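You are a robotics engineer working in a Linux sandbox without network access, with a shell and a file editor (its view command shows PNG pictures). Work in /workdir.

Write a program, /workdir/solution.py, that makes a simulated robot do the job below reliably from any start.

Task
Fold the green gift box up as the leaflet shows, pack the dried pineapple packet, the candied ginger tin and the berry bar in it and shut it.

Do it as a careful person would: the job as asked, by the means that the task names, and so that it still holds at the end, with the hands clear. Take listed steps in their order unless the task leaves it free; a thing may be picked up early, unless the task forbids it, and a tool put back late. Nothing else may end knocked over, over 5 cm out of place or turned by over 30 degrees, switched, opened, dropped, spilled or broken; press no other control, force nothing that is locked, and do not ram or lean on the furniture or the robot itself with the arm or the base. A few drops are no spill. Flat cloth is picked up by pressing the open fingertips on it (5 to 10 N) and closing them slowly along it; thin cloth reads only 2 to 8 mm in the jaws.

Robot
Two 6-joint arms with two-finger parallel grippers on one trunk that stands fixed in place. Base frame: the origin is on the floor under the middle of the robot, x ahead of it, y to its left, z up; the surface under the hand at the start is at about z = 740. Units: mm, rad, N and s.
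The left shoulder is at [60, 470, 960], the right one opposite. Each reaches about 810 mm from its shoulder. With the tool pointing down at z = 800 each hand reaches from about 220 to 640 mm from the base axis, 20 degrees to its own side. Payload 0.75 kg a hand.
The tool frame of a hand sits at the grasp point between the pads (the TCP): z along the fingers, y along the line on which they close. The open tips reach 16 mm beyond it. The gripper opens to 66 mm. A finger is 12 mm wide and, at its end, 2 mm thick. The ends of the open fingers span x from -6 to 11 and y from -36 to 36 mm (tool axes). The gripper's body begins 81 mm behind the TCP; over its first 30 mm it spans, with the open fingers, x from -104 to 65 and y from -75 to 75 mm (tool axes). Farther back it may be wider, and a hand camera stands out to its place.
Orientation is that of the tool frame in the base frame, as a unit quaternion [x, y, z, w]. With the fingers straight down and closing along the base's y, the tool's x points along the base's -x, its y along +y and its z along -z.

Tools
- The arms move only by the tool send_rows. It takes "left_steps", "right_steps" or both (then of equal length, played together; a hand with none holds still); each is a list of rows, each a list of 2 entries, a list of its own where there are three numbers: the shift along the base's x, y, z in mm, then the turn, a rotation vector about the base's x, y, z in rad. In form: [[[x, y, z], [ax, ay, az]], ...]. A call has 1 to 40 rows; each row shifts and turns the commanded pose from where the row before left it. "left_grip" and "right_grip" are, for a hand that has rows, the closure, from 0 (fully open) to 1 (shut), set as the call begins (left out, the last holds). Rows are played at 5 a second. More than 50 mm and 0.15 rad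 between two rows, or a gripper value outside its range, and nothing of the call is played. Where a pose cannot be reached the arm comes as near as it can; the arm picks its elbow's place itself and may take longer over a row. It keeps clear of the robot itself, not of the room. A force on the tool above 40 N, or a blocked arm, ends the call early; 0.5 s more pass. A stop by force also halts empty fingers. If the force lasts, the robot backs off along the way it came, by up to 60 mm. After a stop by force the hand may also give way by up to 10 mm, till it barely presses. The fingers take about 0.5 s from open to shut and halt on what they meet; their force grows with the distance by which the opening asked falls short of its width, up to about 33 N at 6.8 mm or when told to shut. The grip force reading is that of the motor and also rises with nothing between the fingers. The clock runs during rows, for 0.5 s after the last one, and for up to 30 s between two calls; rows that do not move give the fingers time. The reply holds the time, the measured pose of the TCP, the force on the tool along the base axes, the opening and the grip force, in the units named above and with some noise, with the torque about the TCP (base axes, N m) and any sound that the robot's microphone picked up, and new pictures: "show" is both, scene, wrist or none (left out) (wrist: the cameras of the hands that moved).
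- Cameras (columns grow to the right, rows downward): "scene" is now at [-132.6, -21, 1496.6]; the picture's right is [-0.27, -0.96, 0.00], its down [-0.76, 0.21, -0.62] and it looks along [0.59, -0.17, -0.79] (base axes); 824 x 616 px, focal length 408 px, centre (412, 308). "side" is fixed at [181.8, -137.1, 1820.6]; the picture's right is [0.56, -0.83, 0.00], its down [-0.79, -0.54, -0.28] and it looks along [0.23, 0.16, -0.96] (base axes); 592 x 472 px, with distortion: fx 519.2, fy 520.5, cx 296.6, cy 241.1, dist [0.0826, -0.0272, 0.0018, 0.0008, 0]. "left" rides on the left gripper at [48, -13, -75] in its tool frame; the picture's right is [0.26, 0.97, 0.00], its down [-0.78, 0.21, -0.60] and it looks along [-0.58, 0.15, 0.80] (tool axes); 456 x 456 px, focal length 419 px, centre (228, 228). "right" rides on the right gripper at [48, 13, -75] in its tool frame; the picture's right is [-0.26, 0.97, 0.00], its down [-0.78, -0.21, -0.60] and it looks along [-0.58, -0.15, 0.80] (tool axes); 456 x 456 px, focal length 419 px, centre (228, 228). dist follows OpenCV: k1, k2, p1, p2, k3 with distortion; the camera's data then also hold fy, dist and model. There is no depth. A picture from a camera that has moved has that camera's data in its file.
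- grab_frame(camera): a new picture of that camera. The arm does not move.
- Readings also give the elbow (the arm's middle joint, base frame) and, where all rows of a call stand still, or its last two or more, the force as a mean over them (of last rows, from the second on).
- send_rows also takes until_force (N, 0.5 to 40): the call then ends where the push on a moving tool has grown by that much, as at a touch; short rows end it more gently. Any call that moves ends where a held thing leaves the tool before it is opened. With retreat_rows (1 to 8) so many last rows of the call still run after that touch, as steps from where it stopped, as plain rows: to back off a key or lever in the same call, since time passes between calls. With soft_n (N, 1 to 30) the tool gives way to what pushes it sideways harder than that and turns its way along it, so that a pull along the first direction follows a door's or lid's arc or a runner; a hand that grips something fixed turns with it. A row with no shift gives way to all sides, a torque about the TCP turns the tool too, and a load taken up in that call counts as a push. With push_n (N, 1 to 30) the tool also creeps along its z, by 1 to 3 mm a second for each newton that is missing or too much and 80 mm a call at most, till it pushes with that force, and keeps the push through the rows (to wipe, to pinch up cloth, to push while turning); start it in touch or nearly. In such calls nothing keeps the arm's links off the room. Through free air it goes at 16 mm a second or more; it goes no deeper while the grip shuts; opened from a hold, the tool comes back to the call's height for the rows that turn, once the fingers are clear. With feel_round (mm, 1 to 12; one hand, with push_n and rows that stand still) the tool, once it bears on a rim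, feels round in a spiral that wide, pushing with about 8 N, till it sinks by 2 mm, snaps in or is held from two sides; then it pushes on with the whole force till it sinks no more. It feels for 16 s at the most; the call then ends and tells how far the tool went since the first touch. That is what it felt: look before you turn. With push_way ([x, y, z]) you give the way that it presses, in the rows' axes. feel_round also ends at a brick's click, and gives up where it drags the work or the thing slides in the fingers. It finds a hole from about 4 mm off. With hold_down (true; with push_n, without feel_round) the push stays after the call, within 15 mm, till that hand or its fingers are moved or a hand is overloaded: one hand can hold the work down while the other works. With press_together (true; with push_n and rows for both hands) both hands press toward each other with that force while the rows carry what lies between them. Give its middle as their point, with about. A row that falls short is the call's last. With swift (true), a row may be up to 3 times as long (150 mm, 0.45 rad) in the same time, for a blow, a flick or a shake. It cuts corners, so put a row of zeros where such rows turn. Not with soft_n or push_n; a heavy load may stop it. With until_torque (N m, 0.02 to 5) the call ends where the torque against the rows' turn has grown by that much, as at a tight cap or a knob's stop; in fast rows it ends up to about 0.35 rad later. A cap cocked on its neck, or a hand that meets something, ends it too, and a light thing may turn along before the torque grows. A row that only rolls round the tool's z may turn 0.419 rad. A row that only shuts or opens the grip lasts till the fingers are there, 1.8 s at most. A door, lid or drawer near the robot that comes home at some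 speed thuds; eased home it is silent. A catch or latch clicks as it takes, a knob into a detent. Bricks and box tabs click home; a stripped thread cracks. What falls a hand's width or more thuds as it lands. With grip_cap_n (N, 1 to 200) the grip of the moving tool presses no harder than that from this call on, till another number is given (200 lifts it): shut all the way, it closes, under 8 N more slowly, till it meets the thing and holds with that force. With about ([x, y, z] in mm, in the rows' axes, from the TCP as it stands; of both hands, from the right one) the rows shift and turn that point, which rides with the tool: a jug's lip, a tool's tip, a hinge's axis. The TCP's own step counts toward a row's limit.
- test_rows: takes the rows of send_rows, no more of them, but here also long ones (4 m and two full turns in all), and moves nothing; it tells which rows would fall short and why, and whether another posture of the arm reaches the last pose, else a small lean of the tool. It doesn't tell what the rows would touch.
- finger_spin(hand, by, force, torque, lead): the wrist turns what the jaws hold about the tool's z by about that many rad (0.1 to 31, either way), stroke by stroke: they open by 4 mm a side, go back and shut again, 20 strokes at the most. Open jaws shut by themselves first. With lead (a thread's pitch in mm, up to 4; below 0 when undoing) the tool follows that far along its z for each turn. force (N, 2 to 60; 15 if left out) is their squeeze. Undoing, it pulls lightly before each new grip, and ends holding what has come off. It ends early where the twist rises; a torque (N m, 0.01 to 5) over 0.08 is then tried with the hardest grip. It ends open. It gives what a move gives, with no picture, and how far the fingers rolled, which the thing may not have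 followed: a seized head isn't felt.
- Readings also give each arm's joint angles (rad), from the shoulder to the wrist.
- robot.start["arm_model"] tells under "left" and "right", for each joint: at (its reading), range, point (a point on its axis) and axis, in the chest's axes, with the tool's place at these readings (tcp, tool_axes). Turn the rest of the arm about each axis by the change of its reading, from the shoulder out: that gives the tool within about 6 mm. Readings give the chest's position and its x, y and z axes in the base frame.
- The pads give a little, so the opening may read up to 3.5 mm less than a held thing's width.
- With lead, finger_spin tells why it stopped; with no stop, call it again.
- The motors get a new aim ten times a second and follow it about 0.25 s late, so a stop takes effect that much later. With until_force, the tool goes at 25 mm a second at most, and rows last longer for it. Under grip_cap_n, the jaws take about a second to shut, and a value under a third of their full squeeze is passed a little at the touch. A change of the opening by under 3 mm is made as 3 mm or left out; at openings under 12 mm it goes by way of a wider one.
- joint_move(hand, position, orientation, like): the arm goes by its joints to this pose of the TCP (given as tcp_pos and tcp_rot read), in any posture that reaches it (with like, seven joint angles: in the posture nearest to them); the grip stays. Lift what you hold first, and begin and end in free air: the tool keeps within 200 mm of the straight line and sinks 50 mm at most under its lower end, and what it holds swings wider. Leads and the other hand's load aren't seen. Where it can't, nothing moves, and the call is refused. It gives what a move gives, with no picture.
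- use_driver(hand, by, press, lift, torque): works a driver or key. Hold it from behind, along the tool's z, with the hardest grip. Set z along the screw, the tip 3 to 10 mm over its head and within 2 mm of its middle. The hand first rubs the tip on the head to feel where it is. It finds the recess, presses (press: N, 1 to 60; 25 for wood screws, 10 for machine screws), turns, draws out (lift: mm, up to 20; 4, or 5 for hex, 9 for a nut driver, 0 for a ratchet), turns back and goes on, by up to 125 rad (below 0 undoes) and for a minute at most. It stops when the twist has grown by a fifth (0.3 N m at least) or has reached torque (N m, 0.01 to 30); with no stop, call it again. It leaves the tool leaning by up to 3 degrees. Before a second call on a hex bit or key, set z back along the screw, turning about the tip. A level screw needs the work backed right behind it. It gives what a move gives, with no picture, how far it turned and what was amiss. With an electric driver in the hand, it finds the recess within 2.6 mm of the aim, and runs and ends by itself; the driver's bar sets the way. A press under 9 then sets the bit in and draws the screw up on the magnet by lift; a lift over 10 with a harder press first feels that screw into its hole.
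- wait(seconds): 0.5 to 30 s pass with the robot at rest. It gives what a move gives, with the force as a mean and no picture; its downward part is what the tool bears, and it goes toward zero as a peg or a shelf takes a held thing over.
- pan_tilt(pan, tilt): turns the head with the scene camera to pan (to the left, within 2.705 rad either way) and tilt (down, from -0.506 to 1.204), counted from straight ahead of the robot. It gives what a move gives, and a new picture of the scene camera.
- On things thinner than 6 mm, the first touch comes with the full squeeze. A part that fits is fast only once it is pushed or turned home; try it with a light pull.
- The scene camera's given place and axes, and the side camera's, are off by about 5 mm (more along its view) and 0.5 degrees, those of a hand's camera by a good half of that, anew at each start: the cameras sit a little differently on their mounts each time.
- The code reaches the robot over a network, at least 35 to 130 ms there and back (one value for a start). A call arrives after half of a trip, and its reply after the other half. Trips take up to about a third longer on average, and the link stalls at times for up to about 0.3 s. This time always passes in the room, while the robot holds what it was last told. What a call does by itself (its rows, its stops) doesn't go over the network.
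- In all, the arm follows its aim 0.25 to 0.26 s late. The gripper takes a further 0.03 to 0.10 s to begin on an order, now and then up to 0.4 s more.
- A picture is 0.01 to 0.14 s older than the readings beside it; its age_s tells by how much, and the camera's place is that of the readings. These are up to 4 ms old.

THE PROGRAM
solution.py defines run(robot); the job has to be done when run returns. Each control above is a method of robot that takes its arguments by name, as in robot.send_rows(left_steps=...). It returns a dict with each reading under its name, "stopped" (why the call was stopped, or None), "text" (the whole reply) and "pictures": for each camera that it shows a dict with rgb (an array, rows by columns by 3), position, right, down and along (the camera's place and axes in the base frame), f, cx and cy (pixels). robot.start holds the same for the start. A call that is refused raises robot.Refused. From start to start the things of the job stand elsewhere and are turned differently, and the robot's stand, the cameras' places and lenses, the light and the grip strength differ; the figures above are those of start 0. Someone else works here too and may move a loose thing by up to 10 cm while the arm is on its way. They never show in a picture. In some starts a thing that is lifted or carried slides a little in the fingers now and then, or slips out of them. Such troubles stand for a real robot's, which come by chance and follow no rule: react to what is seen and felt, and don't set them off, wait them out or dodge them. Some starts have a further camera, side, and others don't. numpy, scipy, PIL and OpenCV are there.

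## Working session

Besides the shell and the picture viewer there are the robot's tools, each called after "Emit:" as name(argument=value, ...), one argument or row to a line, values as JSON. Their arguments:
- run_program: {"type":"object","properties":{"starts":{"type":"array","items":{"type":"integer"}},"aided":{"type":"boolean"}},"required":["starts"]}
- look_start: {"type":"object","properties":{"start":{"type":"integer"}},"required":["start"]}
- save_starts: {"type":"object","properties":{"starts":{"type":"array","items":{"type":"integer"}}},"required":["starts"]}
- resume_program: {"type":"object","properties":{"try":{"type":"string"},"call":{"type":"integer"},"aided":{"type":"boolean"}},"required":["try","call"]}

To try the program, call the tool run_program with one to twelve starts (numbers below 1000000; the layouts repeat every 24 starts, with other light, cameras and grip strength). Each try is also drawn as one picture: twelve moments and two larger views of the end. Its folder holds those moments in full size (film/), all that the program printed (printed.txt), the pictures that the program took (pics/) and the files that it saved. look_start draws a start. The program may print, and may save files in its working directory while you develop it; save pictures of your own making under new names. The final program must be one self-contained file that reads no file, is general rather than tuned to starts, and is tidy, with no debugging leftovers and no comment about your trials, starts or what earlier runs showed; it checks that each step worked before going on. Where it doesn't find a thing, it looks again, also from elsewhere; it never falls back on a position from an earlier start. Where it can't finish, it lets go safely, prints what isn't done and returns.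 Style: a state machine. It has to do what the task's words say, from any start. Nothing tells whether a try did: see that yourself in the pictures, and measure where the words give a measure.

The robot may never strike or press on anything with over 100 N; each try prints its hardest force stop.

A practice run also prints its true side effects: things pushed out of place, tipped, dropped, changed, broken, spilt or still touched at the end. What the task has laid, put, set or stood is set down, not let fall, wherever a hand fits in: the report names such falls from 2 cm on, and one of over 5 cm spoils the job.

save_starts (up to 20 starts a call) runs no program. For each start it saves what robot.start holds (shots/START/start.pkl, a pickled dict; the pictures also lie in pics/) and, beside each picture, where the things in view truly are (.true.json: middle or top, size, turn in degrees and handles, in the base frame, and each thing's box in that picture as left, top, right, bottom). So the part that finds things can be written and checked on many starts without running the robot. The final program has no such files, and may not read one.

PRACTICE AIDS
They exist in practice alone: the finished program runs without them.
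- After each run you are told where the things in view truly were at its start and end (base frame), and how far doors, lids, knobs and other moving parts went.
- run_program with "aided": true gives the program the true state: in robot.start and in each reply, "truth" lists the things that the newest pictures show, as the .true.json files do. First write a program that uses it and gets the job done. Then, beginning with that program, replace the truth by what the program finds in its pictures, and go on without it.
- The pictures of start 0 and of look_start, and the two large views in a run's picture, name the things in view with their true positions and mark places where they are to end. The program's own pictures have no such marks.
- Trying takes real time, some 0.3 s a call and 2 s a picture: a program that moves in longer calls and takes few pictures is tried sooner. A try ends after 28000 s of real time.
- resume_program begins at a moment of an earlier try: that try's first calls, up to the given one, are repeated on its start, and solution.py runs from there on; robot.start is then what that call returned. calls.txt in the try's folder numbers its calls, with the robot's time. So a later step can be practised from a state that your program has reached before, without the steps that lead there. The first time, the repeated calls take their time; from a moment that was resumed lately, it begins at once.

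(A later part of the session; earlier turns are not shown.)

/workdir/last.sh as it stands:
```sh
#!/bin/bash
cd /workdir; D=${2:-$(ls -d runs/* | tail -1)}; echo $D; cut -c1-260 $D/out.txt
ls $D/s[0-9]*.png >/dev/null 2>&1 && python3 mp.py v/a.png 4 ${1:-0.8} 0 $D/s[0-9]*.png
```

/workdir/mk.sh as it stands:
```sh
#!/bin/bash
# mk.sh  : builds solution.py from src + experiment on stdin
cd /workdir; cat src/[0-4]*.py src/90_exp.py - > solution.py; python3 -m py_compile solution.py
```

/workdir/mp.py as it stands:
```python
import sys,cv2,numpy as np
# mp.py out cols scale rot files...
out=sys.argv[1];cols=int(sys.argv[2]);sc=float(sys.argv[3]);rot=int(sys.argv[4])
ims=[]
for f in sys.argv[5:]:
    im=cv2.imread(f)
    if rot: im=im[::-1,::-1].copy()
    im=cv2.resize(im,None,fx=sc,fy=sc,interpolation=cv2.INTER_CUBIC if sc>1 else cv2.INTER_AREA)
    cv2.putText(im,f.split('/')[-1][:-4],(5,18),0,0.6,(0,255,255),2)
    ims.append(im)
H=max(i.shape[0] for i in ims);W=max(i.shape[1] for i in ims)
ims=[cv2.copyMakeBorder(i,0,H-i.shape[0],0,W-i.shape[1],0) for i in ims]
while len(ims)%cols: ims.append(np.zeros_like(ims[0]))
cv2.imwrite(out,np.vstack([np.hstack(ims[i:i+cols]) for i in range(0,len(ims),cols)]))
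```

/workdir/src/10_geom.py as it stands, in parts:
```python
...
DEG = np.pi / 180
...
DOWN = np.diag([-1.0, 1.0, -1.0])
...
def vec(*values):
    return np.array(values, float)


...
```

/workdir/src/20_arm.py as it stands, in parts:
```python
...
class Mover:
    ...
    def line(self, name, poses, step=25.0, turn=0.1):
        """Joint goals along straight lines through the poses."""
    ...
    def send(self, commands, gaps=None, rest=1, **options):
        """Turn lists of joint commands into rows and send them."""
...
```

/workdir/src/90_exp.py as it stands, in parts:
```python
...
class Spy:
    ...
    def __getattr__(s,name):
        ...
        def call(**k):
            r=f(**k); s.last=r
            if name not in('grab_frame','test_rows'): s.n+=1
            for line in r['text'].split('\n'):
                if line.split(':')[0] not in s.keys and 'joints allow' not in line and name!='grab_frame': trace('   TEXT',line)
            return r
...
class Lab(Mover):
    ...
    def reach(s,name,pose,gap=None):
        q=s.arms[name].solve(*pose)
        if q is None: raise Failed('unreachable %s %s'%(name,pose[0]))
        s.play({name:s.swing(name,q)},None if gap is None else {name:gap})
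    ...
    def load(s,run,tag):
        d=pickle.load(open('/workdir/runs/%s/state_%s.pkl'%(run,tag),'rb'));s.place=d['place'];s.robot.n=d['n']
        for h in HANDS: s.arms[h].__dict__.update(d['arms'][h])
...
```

```bash
cd /workdir; ./last.sh 0.7
```

```text
runs/007_start12
place [373.77  14.21  -1.96] box[368.0, 4.0, 741.0] yaw-112.0 tilt0
   TEXT left_mean force: [0.3, 0.16, 1.48]
   TEXT right_mean force: [-0.29, 0.21, 0.34]
   TEXT left_mean force: [-2.26, 1.43, -0.25]
   TEXT right_mean force: [-0.13, 0.29, -0.02]
   TEXT left_mean force: [-1.13, 2.53, 0.2]
   TEXT right_mean force: [-0.48, -0.35, -0.42]
   TEXT left_mean force: [1.85, -2.62, -1.55]
   TEXT right_mean force: [-0.16, -0.04, 0.03]
   TEXT left_mean force: [-2.75, 6.34, -0.34]
   TEXT right_mean force: [-0.6, 0.18, 0.0]
   TEXT left_mean force: [1.49, -3.89, -0.15]
   TEXT right_mean force: [-0.31, -0.16, 0.22]
   TEXT left_mean force: [1.95, -1.8, -1.36]
   TEXT right_mean force: [-0.51, -0.1, -0.05]
   TEXT left_mean force: [-1.67, 2.57, 0.32]
   TEXT right_mean force: [-0.44, 0.26, -0.12]
calib left 8 0.23 0.99 0.17 [ 0.2  -0.25 -0.52 -0.7   0.94 -2.33  1.5   1.72 -0.45 -0.51  1.47 -0.25 -0.15  0.1   0.03  0.3  -0.38]
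   TEXT left_mean force: [1.5, -0.88, 0.23]
   TEXT right_mean force: [-1.85, -3.56, 0.29]
   TEXT left_mean force: [1.75, -0.94, 0.28]
   TEXT right_mean force: [2.67, 4.89, -0.5]
   TEXT left_mean force: [1.57, -0.59, 0.14]
   TEXT right_mean force: [1.99, 2.56, -1.43]
   TEXT left_mean force: [1.3, -0.82, 0.38]
   TEXT right_mean force: [2.67, 1.68, -1.06]
   TEXT left_mean force: [1.46, -0.98, 0.26]
   TEXT right_mean force: [0.12, 0.2, -1.77]
   TEXT left_mean force: [1.15, -0.83, 0.46]
   TEXT right_mean force: [-0.05, 0.61, 0.98]
   TEXT left_mean force: [0.9, -0.9, 0.51]
   TEXT right_mean force: [2.03, 2.95, -0.32]
   TEXT left_mean force: [0.9, -0.51, 0.46]
   TEXT right_mean force: [-3.01, -5.85, -0.78]
calib right 8 0.2 1.0 0.26 [-0.23  0.04 -0.37 -0.13  0.62  0.5   0.34  1.55 -0.67  0.27  0.55  1.06 -0.12 -2.21  0.41  0.01 -0.08]
KEEP cal call 25
 left goal [  0.02  -0.01 100.  ] is [  0.88   1.23 101.51] F [-3.83 -5.14 -0.1 ] gap 66.0 n 26 B=-0 F=0 Lid=-0 box[368.0, 4.0, 741.0] yaw-112.0 tilt0 lBE=0 lFE=-0 lO=-0 lT=-0 rBE=0 rFE=-0 rO=-0 rT=-0
 left goal [  0.02  -0.01 100.  ] is [ 0.12  0.2  99.93] F [-2.15 -4.77 -0.9 ] gap 66.0 n 28 B=-0 F=0 Lid=-0 box[368.0, 4.0, 741.0] yaw-112.0 tilt0 lBE=0 lFE=-0 lO=-0 lT=-0 rBE=0 rFE=-0 rO=-0 rT=-0
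 left goal [ 0.03 -0.02 20.  ] is [-0.43  0.46 18.29] F [0.03 0.45 1.9 ] gap 66.0 n 29 B=-0 F=0 Lid=-0 box[368.0, 4.0, 741.0] yaw-112.0 tilt0 lBE=0 lFE=-0 lO=-0 lT=-0 rBE=0 rFE=-0 rO=-0 rT=-0
 left goal [ 0.03 -0.02 20.  ] is [-0.39 -0.76 18.28] F [0.24 0.21 1.  ] gap 66.0 n 34 B=-0 F=0 Lid=-0 box[368.0, 4.0, 741.0] yaw-112.0 tilt0 lBE=0 lFE=-0 lO=-0 lT=-0 rBE=0 rFE=-0 rO=-0 rT=-0
 left goal [ 0.17 -0.12  6.  ] is [-1.36 -1.87  2.48] F [-1.57 -2.49  0.7 ] gap 66.0 n 35 B=-0 F=0 Lid=-0 box[368.0, 4.0, 741.0] yaw-112.0 tilt0 lBE=0 lFE=-0 lO=-0 lT=-0 rBE=0 rFE=-0 rO=-0 rT=-0
 left goal [ 0.17 -0.12  6.  ] is [0.24 0.34 5.82] F [ 1.66  1.22 -1.4 ] gap 66.0 n 36 B=-0 F=0 Lid=-0 box[368.0, 4.0, 741.0] yaw-112.0 tilt0 lBE=0 lFE=-0 lO=-0 lT=-0 rBE=0 rFE=-0 rO=-0 rT=-0
 left goal [ 0.21 -0.13  3.02] is [1.41 2.82 5.97] F [-2.59 -2.9   0.6 ] gap 66.0 n 37 B=-0 F=0 Lid=-0 box[368.0, 4.0, 741.0] yaw-112.0 tilt0 lBE=0 lFE=-0 lO=-0 lT=-0 rBE=0 rFE=-0 rO=-0 rT=-0
 left goal [-0.01 -0.01 -0.01] is [0.6  1.54 1.38] F [-2.42 -3.05  2.4 ] gap 66.0 n 38 B=0 F=0 Lid=-0 box[368.0, 4.0, 741.0] yaw-112.0 tilt0 lBE=0 lFE=0 lO=0 lT=0 rBE=0 rFE=0 rO=0 rT=-0
 left goal [-0.02 -0.1  -3.07] is [0.72 2.06 1.26] F [-2.18 -4.68  8.9 ] gap 66.0 n 39 B=0 F=0 Lid=0 box[368.0, 4.0, 741.0] yaw-112.0 tilt0 lBE=0 lFE=0 lO=0 lT=-0 rBE=0 rFE=0 rO=0 rT=-0
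 left goal [ 0.08 -0.06 -8.  ] is [1.23 3.1  1.33] F [-2.39 -3.9  13.4 ] gap 66.0 n 40 B=0 F=0 Lid=0 box[369.0, 3.0, 741.0] yaw-112.0 tilt0 lBE=0 lFE=0 lO=0 lT=-0 rBE=0 rFE=0 rO=0 rT=-0
 left goal [  0.15  -0.1  -15.  ] is [2.24 5.14 1.59] F [-5.73 -8.41 18.7 ] gap 66.0 n 41 B=0 F=0 Lid=-0 box[370.0, 1.0, 741.0] yaw-111.0 tilt0 lBE=0 lFE=0 lO=0 lT=-0 rBE=0 rFE=0 rO=0 rT=-0
   TEXT stops so far: 1, the hardest at 40 N
   TEXT stopped in row 2 (left hand): the force on the tool passed its limit at 40 N (the readings are from after the stop); the commanded pose is now the measured one
Traceback (most recent call last):
  File "solution.py", line 626, in run
    try: exp(s)
         ~~~^^^
  File "solution.py", line 638, in exp
    for z in (3,0,-3,-8,-15,-25): s.go(h,s.T((0,0,z),al,cl));s.st(h)
                                  ~~~~^^^^^^^^^^^^^^^^^^^^^^
  File "solution.py", line 289, in go
    self.play({name: self.line(name, poses, step, turn)}, None if gap is None else {name: gap}, **options)
    ~~~~~~~~~^^^^^^^^^^^^^^^^^^^^^^^^^^^^^^^^^^^^^^^^^^^^^^^^^^^^^^^^^^^^^^^^^^^^^^^^^^^^^^^^^^^^^^^^^^^^^
  File "solution.py", line 265, in play
    self.send(commands, gaps, rest, **options)
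    ~~~~~~~~~^^^^^^^^^^^^^^^^^^^^^^^^^^^^^^^^^
  File "solution.py", line 286, in send
    raise Failed(f"a move was stopped: {reply['stopped']}")
<run_path>.Failed: a move was stopped: stopped in row 2 (left hand): the force on the tool passed its limit at 40 N (the readings are from after the stop); the commanded pose is now the measured one
```

View /workdir/v/a.png

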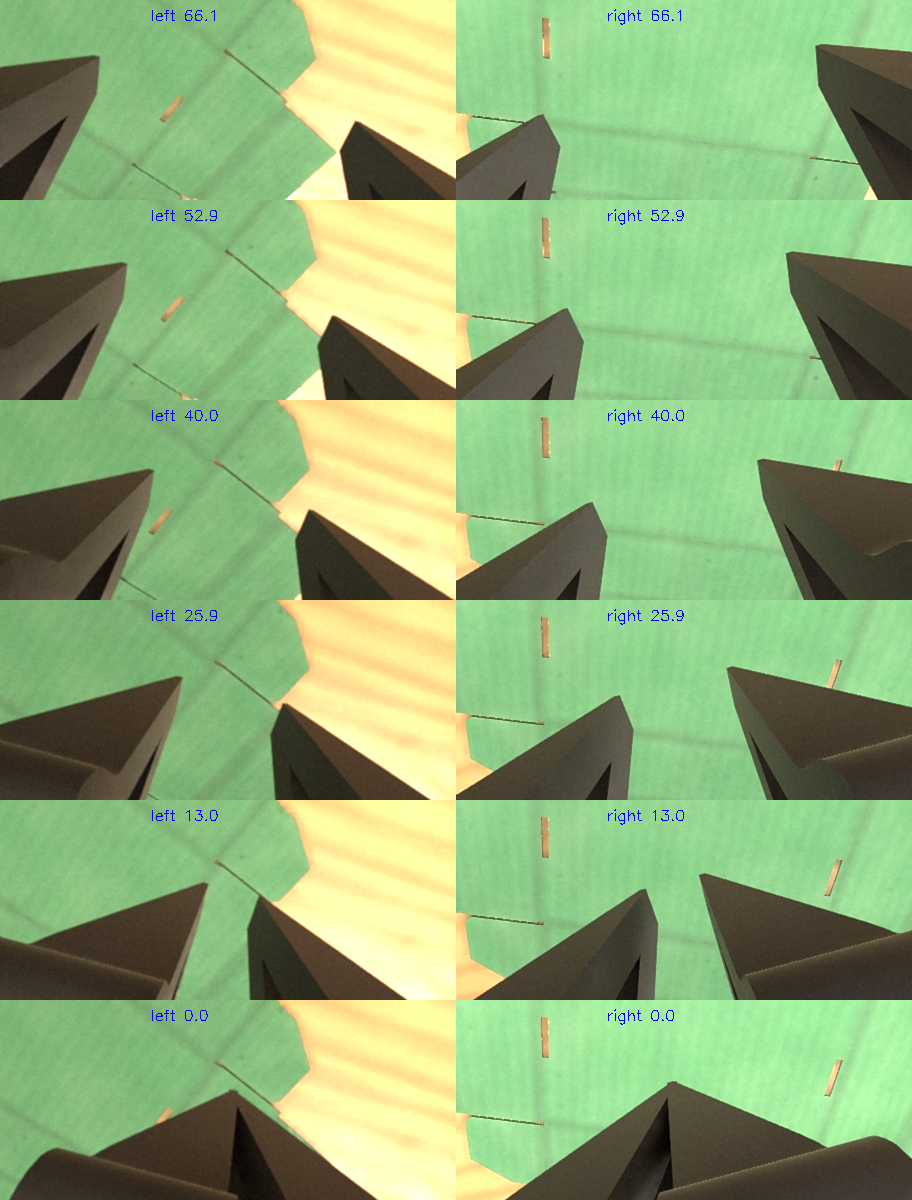

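```bash
cd /workdir; sed -i "s/and 'joints allow' not in line/and 'joints allow' not in line and 'mean force' not in line/" src/90_exp.py; sed -i 's|^ls \$D/s|rm -f v/a.png; ls $D/s|' last.sh; ./mk.sh <<'E'
def exp(s):
    s.load('007_start12','cal');h='left';a=s.arms[h];log=[]
    s.reach(h,(vec(350,50,860),DOWN))
    def step(d,n=1,rest=1,tag=0):
        c=a.command;s.send({h:[c+d*DEG*k/n for k in range(n+1)]},rest=rest);log.append((tag,a.command.copy(),a.q.copy(),np.array(s.reply[h+'_joint angles'])[[0,1,3,4,5,6]]*vec(-1,1,1,-1,1,-1)))
    v=vec(.5,1,-1,1,1,1)
    for i in range(25): step(v*.12)
    for i in range(35): step(-v*.12)
    for i in range(3): step(v*0,rest=10)
    for n,rest in ((1,1),(1,4),(4,1),(10,1)):
        for k in (3,3,-3,-3,-3,3): step(v*k,n,rest,1)
    pickle.dump(log,open('log.pkl','wb'))
E
```

```text
(no output)
```

Emit:
resume_program(
  try="007_start12",
  call=25,
  aided=true,
)

```text
start 12: the program ran to its end; ended at 208 s after 90 calls; force stops 0; side effects: none; picture: runs/008_start12/film.png
truly, at the start (base frame, mm): green gift box middle [368.0, 4.0, 741.0], turned -112.0 degrees; dried pineapple packet middle [271.0, 241.0, 753.0], turned 171.0 degrees; green gift box inside top [371.0, 3.0, 742.0], turned -112.0 degrees; candied ginger tin middle [461.0, 250.0, 753.0], turned 5.0 degrees; berry bar middle [565.0, 259.0, 750.0], turned 122.0 degrees; lamp post middle [531.0, 348.0, 835.0], turned -90.0 degrees; lamp post middle [531.0, 402.0, 835.0], turned -90.0 degrees; green gift box right outer wall middle [326.0, -99.0, 741.0], turned to -0.0 degrees (shut 90.0, open 0.0); kale marker middle [415.0, 375.0, 775.0], turned -90.0 degrees; basil marker middle [465.0, 375.0, 775.0], turned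 -90.0 degrees; green gift box right wall top middle [316.0, -124.0, 741.0], turned to -0.0 degrees (shut 90.0, open 0.0); green gift box back wall middle [438.0, -24.0, 741.0], turned to -0.0 degrees (shut 90.0, open 0.0); green gift box right back ear middle [398.0, -121.0, 741.0], turned to 0.0 degrees (shut 90.0, open 0.0); green gift box front wall middle [297.0, 32.0, 741.0], turned to 0.0 degrees (shut 90.0, open 0.0); green gift box right front ear middle [259.0, -66.0, 741.0], turned to -0.0 degrees (shut 90.0, open 0.0); chard marker middle [365.0, 375.0, 775.0], turned -90.0 degrees
truly, at the end (base frame, mm): green gift box middle [368.0, 4.0, 741.0], turned -112.0 degrees; dried pineapple packet middle [271.0, 241.0, 753.0], turned 171.0 degrees; green gift box inside top [371.0, 3.0, 742.0], turned -112.0 degrees; candied ginger tin middle [461.0, 250.0, 753.0], turned 5.0 degrees; berry bar middle [565.0, 259.0, 750.0], turned 122.0 degrees; green gift box front wall middle [297.0, 32.0, 741.0], turned to 0.0 degrees (shut 90.0, open 0.0); green gift box left front ear middle [337.0, 129.0, 741.0], turned to -0.0 degrees (shut 90.0, open 0.0); green gift box left outer wall middle [409.0, 107.0, 741.0], turned to -0.0 degrees (shut 90.0, open 0.0); green gift box back wall middle [438.0, -24.0, 741.0], turned to -0.0 degrees (shut 90.0, open 0.0); green gift box right front ear middle [259.0, -66.0, 741.0], turned to -0.0 degrees (shut 90.0, open 0.0); green gift box left wall top middle [419.0, 132.0, 741.0], turned to -0.0 degrees (shut 90.0, open 0.0); green gift box right outer wall middle [326.0, -99.0, 741.0], turned to -0.0 degrees (shut 90.0, open 0.0); green gift box left back ear middle [476.0, 74.0, 741.0], turned to 0.0 degrees (shut 90.0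, open 0.0); green gift box left inner wall middle [429.0, 157.0, 741.0], turned to -0.0 degrees (shut 90.0, open 0.0); green gift box right wall top middle [316.0, -124.0, 741.0], turned to -0.0 degrees (shut 90.0, open 0.0); green gift box right back ear middle [398.0, -121.0, 741.0], turned to 0.0 degrees (shut 90.0, open 0.0)
truly, parts that move: green gift box right outer wall turns from 90 (shut) to 0 (open) degrees: -0 at the start, -0 to -0 on the way, -0 at the end; green gift box right wall top turns from 90 (shut) to 0 (open) degrees: -0 at the start, -0 to -0 on the way, -0 at the end; green gift box back wall turns from 90 (shut) to 0 (open) degrees: -0 at the start, -0 to -0 on the way, -0 at the end; green gift box right back ear turns from 90 (shut) to 0 (open) degrees: 0 at the start, 0 to 0 on the way, 0 at the end; green gift box front wall turns from 90 (shut) to 0 (open) degrees: 0 at the start, 0 to 0 on the way, 0 at the end; green gift box right front ear turns from 90 (shut) to 0 (open) degrees: -0 at the start, -0 to -0 on the way, -0 at the end; green gift box right inner wall turns from 90 (shut) to 0 (open) degrees: -0 at the start, -0 to -0 on the way, -0 at the end; green gift box left front ear turns from 90 (shut) to 0 (open) degrees: -0 at the start, -0 to -0 on the way, -0 at the end
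```

```bash
cd /workdir; ./last.sh; python3 - <<'E'
import pickle,numpy as np,cv2,glob
L=pickle.load(open(sorted(glob.glob('/workdir/runs/*'))[-1]+'/log.pkl','rb'))
qc=np.degrees([l[1] for l in L]);qm=np.degrees([l[2] for l in L])
im=np.full((1080,1100,3),255,np.uint8)
for j in range(6):
    y0=90+180*j;e=qc[:,j]-qm[:,j];sc=70 if j in(1,2) else 160;m=(e.max()+e.min())/2
    for t in np.arange(-3,3,.5):
        if abs(t-m)*sc<90: y=int(y0-sc*(t-m));cv2.line(im,(0,y),(1100,y),(220,220,220));cv2.putText(im,'%.1f'%t,(0,y),0,.4,(0,0,0))
    for k in range(len(e)):
        d=qc[k,j]-qc[k-1,j]
        cv2.circle(im,(40+k*12,int(y0-sc*(e[k]-m))),3,(255,0,0) if d>0 else (0,0,255) if d<0 else (0,0,0),-1)
    cv2.line(im,(0,y0+90),(1100,y0+90),(0,0,0))
for k in (63,69,75,81): cv2.line(im,(34+k*12,0),(34+k*12,1080),(0,200,0))
cv2.imwrite('/workdir/v/a.png',im)
E
```

```text
runs/008_start12
```

View /workdir/v/a.png

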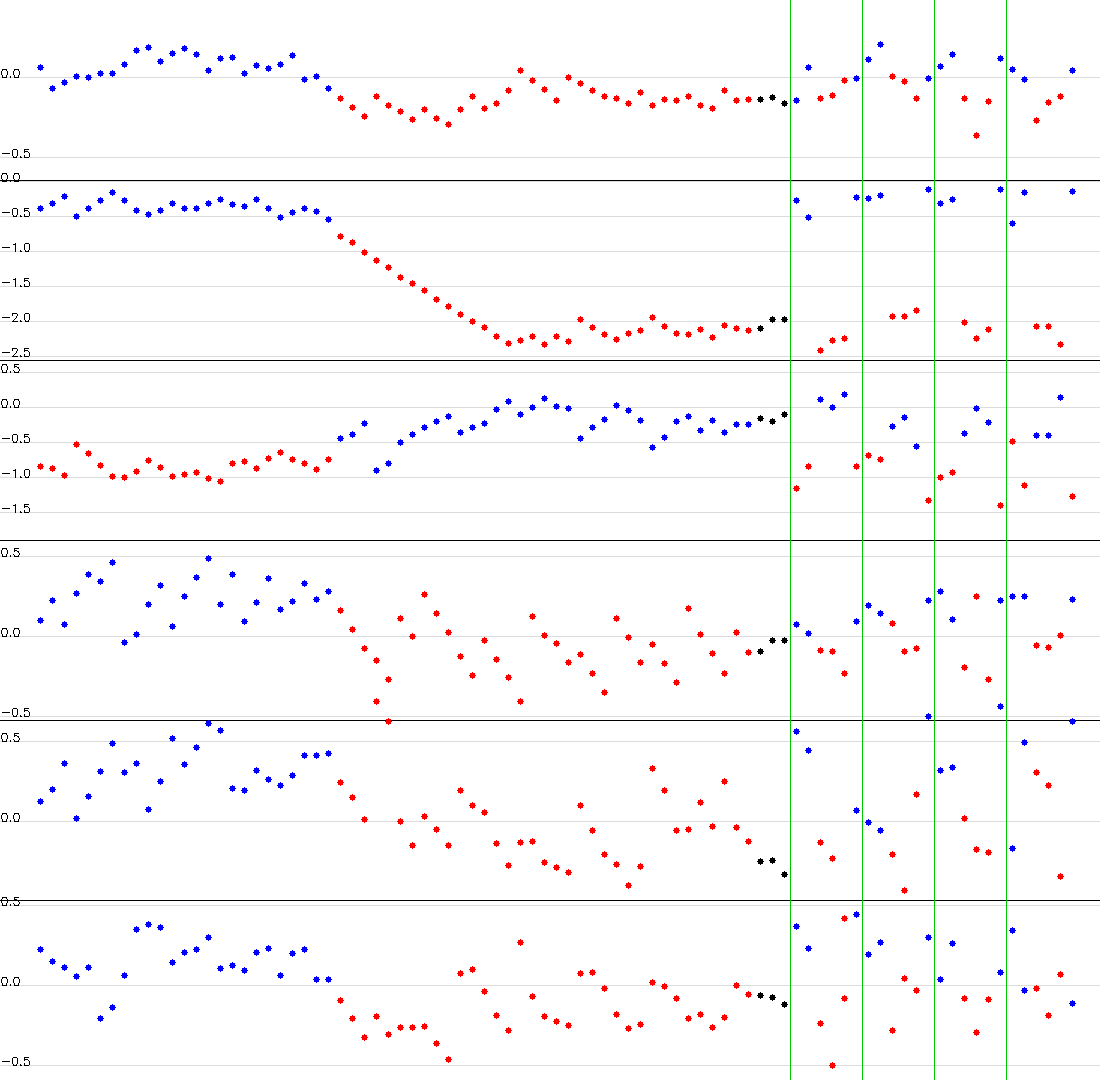

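```bash
cd /workdir; ls; ls runs; cat src/00_dev.py src/10_geom.py src/20_arm.py
```

```text
__pycache__
an1.py
an2.py
an3.py
an4.py
an5.py
an6.py
an7.py
an8.py
dev
last.sh
mk.sh
mont.py
mp.py
pics
runs
shots
solution.py
src
start0
t1.py
v
003_start0
004_start0
005_start3
005_start7
006_start7
007_start12
008_start12
import pickle, sys, time, json
import numpy as np
np.set_printoptions(precision=2,suppress=True,linewidth=200)
_OUT=[None]
def trace(*a):
    if _OUT[0] is None: print(*a)
    else: print(*[round(float(x),2) if isinstance(x,(float,np.floating)) else x for x in a],file=_OUT[0],flush=True)
import numpy as np
import cv2
from scipy.ndimage import map_coordinates
from scipy.optimize import least_squares
from scipy.spatial import ConvexHull, cKDTree
from scipy.spatial.transform import Rotation

DEG = np.pi / 180
TABLE = 740.0
HANDS = ("left", "right")
DOWN = np.diag([-1.0, 1.0, -1.0])


class Failed(Exception):
    """A step of the job that cannot be completed."""


# ---------------------------------------------------------------- geometry

def vec(*values):
    return np.array(values, float)


def unit(v):
    v = np.asarray(v, float)
    return v / np.linalg.norm(v)


def rot(v):
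    return cv2.Rodrigues(np.asarray(v, float))[0]


def rotvec(R):
    return Rotation.from_matrix(R).as_rotvec()


def rx(a):
    c, s = np.cos(a), np.sin(a)
    return np.array([[1, 0, 0], [0, c, -s], [0, s, c]])


def ry(a):
    c, s = np.cos(a), np.sin(a)
    return np.array([[c, 0, s], [0, 1, 0], [-s, 0, c]])


def rz(a):
    c, s = np.cos(a), np.sin(a)
    return np.array([[c, -s, 0], [s, c, 0], [0, 0, 1]])


def wrap(a):
    return (a + np.pi) % (2 * np.pi) - np.pi


def tool_frame(along, closing):
    """Tool axes with the fingers along one direction and the jaws closing near another."""
    z = unit(along)
    y = unit(np.asarray(closing, float) - z * np.dot(closing, z))
    return np.column_stack([np.cross(y, z), y, z])


# ---------------------------------------------------------------- the arms

SHOULDER = {"left": vec(60, 470, 960), "right": vec(60, -470, 960)}
JOINT_LOW = vec(-3.05, -1.81, 0.035, -3.05, -1.83, -3.05)
JOINT_HIGH = vec(3.05, 1.221, 3.10, 3.05, 2.199, 3.05)
UPPER_ARM, FOREARM, HAND_LENGTH = vec(59.55, 0, 300), 300.0, 199.7
TIP = vec(2.8, 0, 16.2)  # middle of the finger ends in the tool frame
OPEN = 66.0


def forward(hand, q, joints=False):
    """Nominal tool pose; with joints, also a point on each joint axis and the axes."""
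    R0 = rz(q[0])
    R1 = R0 @ ry(q[1])
    R2 = R1 @ ry(q[2])
    R3 = R2 @ rz(q[3])
    R = R3 @ ry(q[4]) @ rz(q[5])
    shoulder = SHOULDER[hand]
    elbow = shoulder + R1 @ UPPER_ARM
    wrist = elbow + FOREARM * R2[:, 2]
    p = wrist + HAND_LENGTH * R[:, 2]
    if not joints:
        return p, R
    return (p, R, np.array([shoulder, shoulder, elbow, elbow, wrist, wrist]),
            np.array([[0, 0, 1], R0[:, 1], R0[:, 1], R2[:, 2], R3[:, 1], R[:, 2]]))


def inverse(hand, p, R):
    """Nominal joint angles with the elbow up, or None beyond the arm's reach."""
    w = p - HAND_LENGTH * R[:, 2] - SHOULDER[hand]
    upper, crank = np.linalg.norm(UPPER_ARM), np.arctan2(UPPER_ARM[0], UPPER_ARM[2])
    c = (w @ w - upper ** 2 - FOREARM ** 2) / (2 * upper * FOREARM)
    if abs(c) > 1:
        return None
    bend = np.arccos(c)
    q0 = np.arctan2(w[1], w[0])
    q1 = np.arctan2(np.hypot(w[0], w[1]), w[2]) - np.arctan2(FOREARM * np.sin(bend), upper + FOREARM * c) - crank
    M = (rz(q0) @ ry(q1 + bend + crank)).T @ R
    return vec(q0, q1, bend + crank, np.arctan2(M[1, 2], M[0, 2]),
               np.arccos(np.clip(M[2, 2], -1, 1)), np.arctan2(M[2, 1], -M[2, 0]))


def jacobian(hand, q):
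    p, _, points, axes = forward(hand, q, True)
    return np.cross(axes, p - points).T


def finger_corners(gap, side):
    """Corners of one wedge-shaped finger in the tool frame."""
    corners = [(x, y, 16.3) for x in (-2.2, 7.9) for y in (0.1, 1.75)]
    corners += [(x, y, -40) for x in (-20.7, 19.1) for y in (5.2, 26.8)]
    return (np.array(corners) + (0, gap / 2, 0)) * (1, side, 1)


def picture_pose(picture):
    axes = np.column_stack([picture["right"], picture["down"], picture["along"]])
    return np.array(picture["position"], float), Rotation.from_matrix(axes).as_matrix()


class Arm:
    """One arm: its calibration, its latest reading and the slack of its joints."""

    # joint zeros (rad), base shift (mm), base tilt (rad), camera shift (mm), camera turn (rad)
    ERROR_SIZE = np.r_[vec(2, 1, 1, 4, 1.5, 2) * DEG, 9, 9, 1.5, 0.4 * DEG, 0.4 * DEG, 3, 3, 3, [0.8 * DEG] * 3]

    def __init__(self, name, start):
        self.name = name
        self.side = 1 if name == "left" else -1
        self.error = np.zeros(17)
        self.read(start)
        p, R = forward(name, self.q)
        c, C = picture_pose(start["pictures"][name])
        self.camera_at, self.camera_axes = R.T @ (c - p), R.T @ C
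        self.command = self.q.copy()   # joint angles of the commanded pose
        self.goal = self.q.copy()      # where that command is meant to bring the joints
        self.way = np.ones(6)          # the way each joint last turned
        self.trim = np.zeros(6)

    def read(self, reply):
        p = np.array(reply[self.name + "_tcp_pos"], float)
        q = inverse(self.name, p, Rotation.from_quat(reply[self.name + "_tcp_rot"]).as_matrix())
        if q is None:
            flip = np.where([1, 0, 0, 1, 0, 1], -self.side, 1)
            q = np.array(reply[self.name + "_joint angles"])[[0, 1, 3, 4, 5, 6]] * flip
        self.q = q
        self.gap = reply[self.name + "_finger_gap"]
        self.force = np.array(reply[self.name + "_ft_force"], float)

    def pose(self, q=None, error=None):
        """True pose of the tool at the given joint readings."""
        e = self.error if error is None else error
        p, R = forward(self.name, (self.q if q is None else q) + e[:6])
        tilt = rot((e[9], e[10], 0))
        return SHOULDER[self.name] + tilt @ (p - SHOULDER[self.name]) + e[6:9], tilt @ R

    def tip(self, q=None):
        p, R = self.pose(q)
        return p + R @ TIP

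    def camera_in_tool(self, error=None):
        e = self.error if error is None else error
        return self.camera_at + e[11:14], self.camera_axes @ rot(e[14:17])

    def camera(self, picture, error=None):
        """True pose of the hand camera when it took the picture."""
        c, C = picture_pose(picture)
        R = C @ self.camera_axes.T
        q = inverse(self.name, c - R @ self.camera_at, R)
        p, R = self.pose(q, error)
        at, axes = self.camera_in_tool(error)
        return p + R @ at, R @ axes

    def solve(self, p, R, margin=0.045):
        """Joint readings at which the tool truly has this pose, or None."""
        e = self.error
        tilt = rot((e[9], e[10], 0))
        q = inverse(self.name, SHOULDER[self.name] + tilt.T @ (p - e[6:9] - SHOULDER[self.name]), tilt.T @ R)
        if q is None:
            return None
        q = q - e[:6]
        upper = JOINT_HIGH - margin * vec(1, 0.2, 1, 1, 1, 1)
        if np.any(q < JOINT_LOW + margin) or np.any(q > upper) or q[2] < 0.33 or q[4] < 0.2:
            return None
        return q

    def slack(self, q):
        """Middle and half width of the band of commands that leave the joints at q."""
        _, R, points, axes = forward(self.name, q, True)
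        masses = ((0.8, 0.3 * points[1] + 0.7 * points[2]), (0.73, 0.4 * points[2] + 0.6 * points[4]),
                  (0.77, points[4] + 108 * R[:, 2] - 17 * R[:, 0]))
        shoulder, elbow = (abs(sum(m * np.cross(at - points[j], (0, 0, -0.00981)) @ axes[j]
                                   for m, at in masses[j - 1:])) for j in (1, 2))
        return (vec(0, -0.145 * shoulder, -0.14 * elbow, 0, 0, 0) * DEG,
                vec(0.08, 0.103 * shoulder, 0.11 * elbow, 0.14, 0.16, 0.12) * DEG)

    def aim(self, q, compensate=True):
        """The command that takes the joints from the last goal on to q."""
        moving = abs(q - self.goal) > 0.02 * DEG
        self.way = np.where(moving, np.sign(q - self.goal), self.way)
        self.goal = np.where(moving, q, self.goal)
        middle, half = self.slack(q)
        return q + middle + self.trim + (self.way * half if compensate else 0)


class Mover:
    """Moves both arms along true poses and keeps their readings."""

    def __init__(self, robot):
        self.robot = robot
        self.arms = {name: Arm(name, robot.start) for name in HANDS}
        self.reply = robot.start
        self.heard = []

    def note(self, reply):
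        self.reply = reply
        for arm in self.arms.values():
            arm.read(reply)
        return reply

    def synchronise(self, name):
        """Give the arm an absolute command, so that relative rows start from a known one."""
        arm = self.arms[name]
        p, R = forward(name, arm.q)
        self.note(self.robot.joint_move(hand=name, position=p.tolist(),
                                        orientation=Rotation.from_matrix(R).as_quat().tolist()))
        arm.command, arm.goal = inverse(name, p, R), arm.q.copy()

    def line(self, name, poses, step=25.0, turn=0.1):
        """Joint goals along straight lines through the poses."""
        arm = self.arms[name]
        p0, R0 = arm.pose(arm.goal)
        goals = []
        for p, R in poses:
            w = rotvec(R @ R0.T)
            n = int(np.ceil(max(np.linalg.norm(p - p0) / step, np.linalg.norm(w) / turn, 1e-6)))
            goals += [arm.solve(p0 + (p - p0) * t, rot(w * t) @ R0) for t in np.arange(1, n + 1) / n]
            p0, R0 = p, R
        if any(q is None for q in goals) or abs(np.diff([arm.goal] + goals, axis=0)).max() > 1:
            raise Failed(f"the {name} arm cannot follow a way to {np.round(poses[-1][0])}")
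        return goals

    def swing(self, name, q):
        """Joint goals straight to q in joint space."""
        q0 = self.arms[name].goal
        n = int(np.ceil(max(abs((q - q0) / vec(0.05, 0.05, 0.06, 0.12, 0.1, 0.13))))) + 1
        return [q0 + (q - q0) * t for t in np.arange(1, n + 1) / n]

    def play(self, goals, gaps=None, rest=1, compensate=True, **options):
        """Run lists of joint goals, one per hand, side by side."""
        count = max(len(g) for g in goals.values())
        commands = {}
        for name, own in goals.items():
            arm = self.arms[name]
            commands[name] = [arm.command] + [arm.aim(q, compensate) for q in own]
            commands[name] += [commands[name][-1]] * (count - len(own))
        self.send(commands, gaps, rest, **options)

    def send(self, commands, gaps=None, rest=1, **options):
        """Turn lists of joint commands into rows and send them."""
        rows = {name: [] for name in commands}
        poses = {name: [forward(name, q) for q in own] for name, own in commands.items()}
        for k in range(1, len(next(iter(poses.values())))):
            moves = {name: (own[k][0] - own[k - 1][0], rotvec(own[k][1] @ own[k - 1][1].T))
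                     for name, own in poses.items()}
            n = 1 + int(max(max(np.linalg.norm(d) / 48, np.linalg.norm(w) / 0.145) for d, w in moves.values()))
            for name, (d, w) in moves.items():
                rows[name] += [[(d / n).tolist(), (w / n).tolist()]] * n
        for name in rows:
            rows[name] += [[[0, 0, 0], [0, 0, 0]]] * rest
            self.arms[name].command = commands[name][-1]
        for first in range(0, len(next(iter(rows.values()))), 40):
            call = {name + "_steps": own[first:first + 40] for name, own in rows.items()}
            for name, gap in (gaps or {}).items():
                call[name + "_grip"] = float(np.clip(1 - gap / OPEN, 0, 1))
            reply = self.note(self.robot.send_rows(**call, **options))
            if reply["stopped"]:
                raise Failed(f"a move was stopped: {reply['stopped']}")

    def go(self, name, *poses, gap=None, step=25.0, turn=0.1, **options):
        self.play({name: self.line(name, poses, step, turn)}, None if gap is None else {name: gap}, **options)

    def grip(self, name, gap, rest=4, **options):
        self.send({name: [self.arms[name].command]}, {name: gap}, rest, **options)

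    def settle(self, name, tolerance=0.7, tries=5):
        """In free air, trim the command until the fingertips truly are at the goal."""
        arm = self.arms[name]
        for _ in range(tries):
            if np.linalg.norm(arm.tip() - arm.tip(arm.goal)) < tolerance:
                break
            miss = arm.goal - arm.q
            miss[abs(miss) * np.maximum(np.linalg.norm(jacobian(name, arm.q), axis=0), 60) < 0.25] = 0
            way = np.where(miss == 0, arm.way, np.sign(miss))
            arm.trim += miss * np.where(way == arm.way, 1, 0.5)
            arm.way = way
            self.send({name: [arm.command, arm.aim(arm.goal)]})

    def picture(self, camera):
        return self.robot.grab_frame(camera=camera)["pictures"][camera]
```

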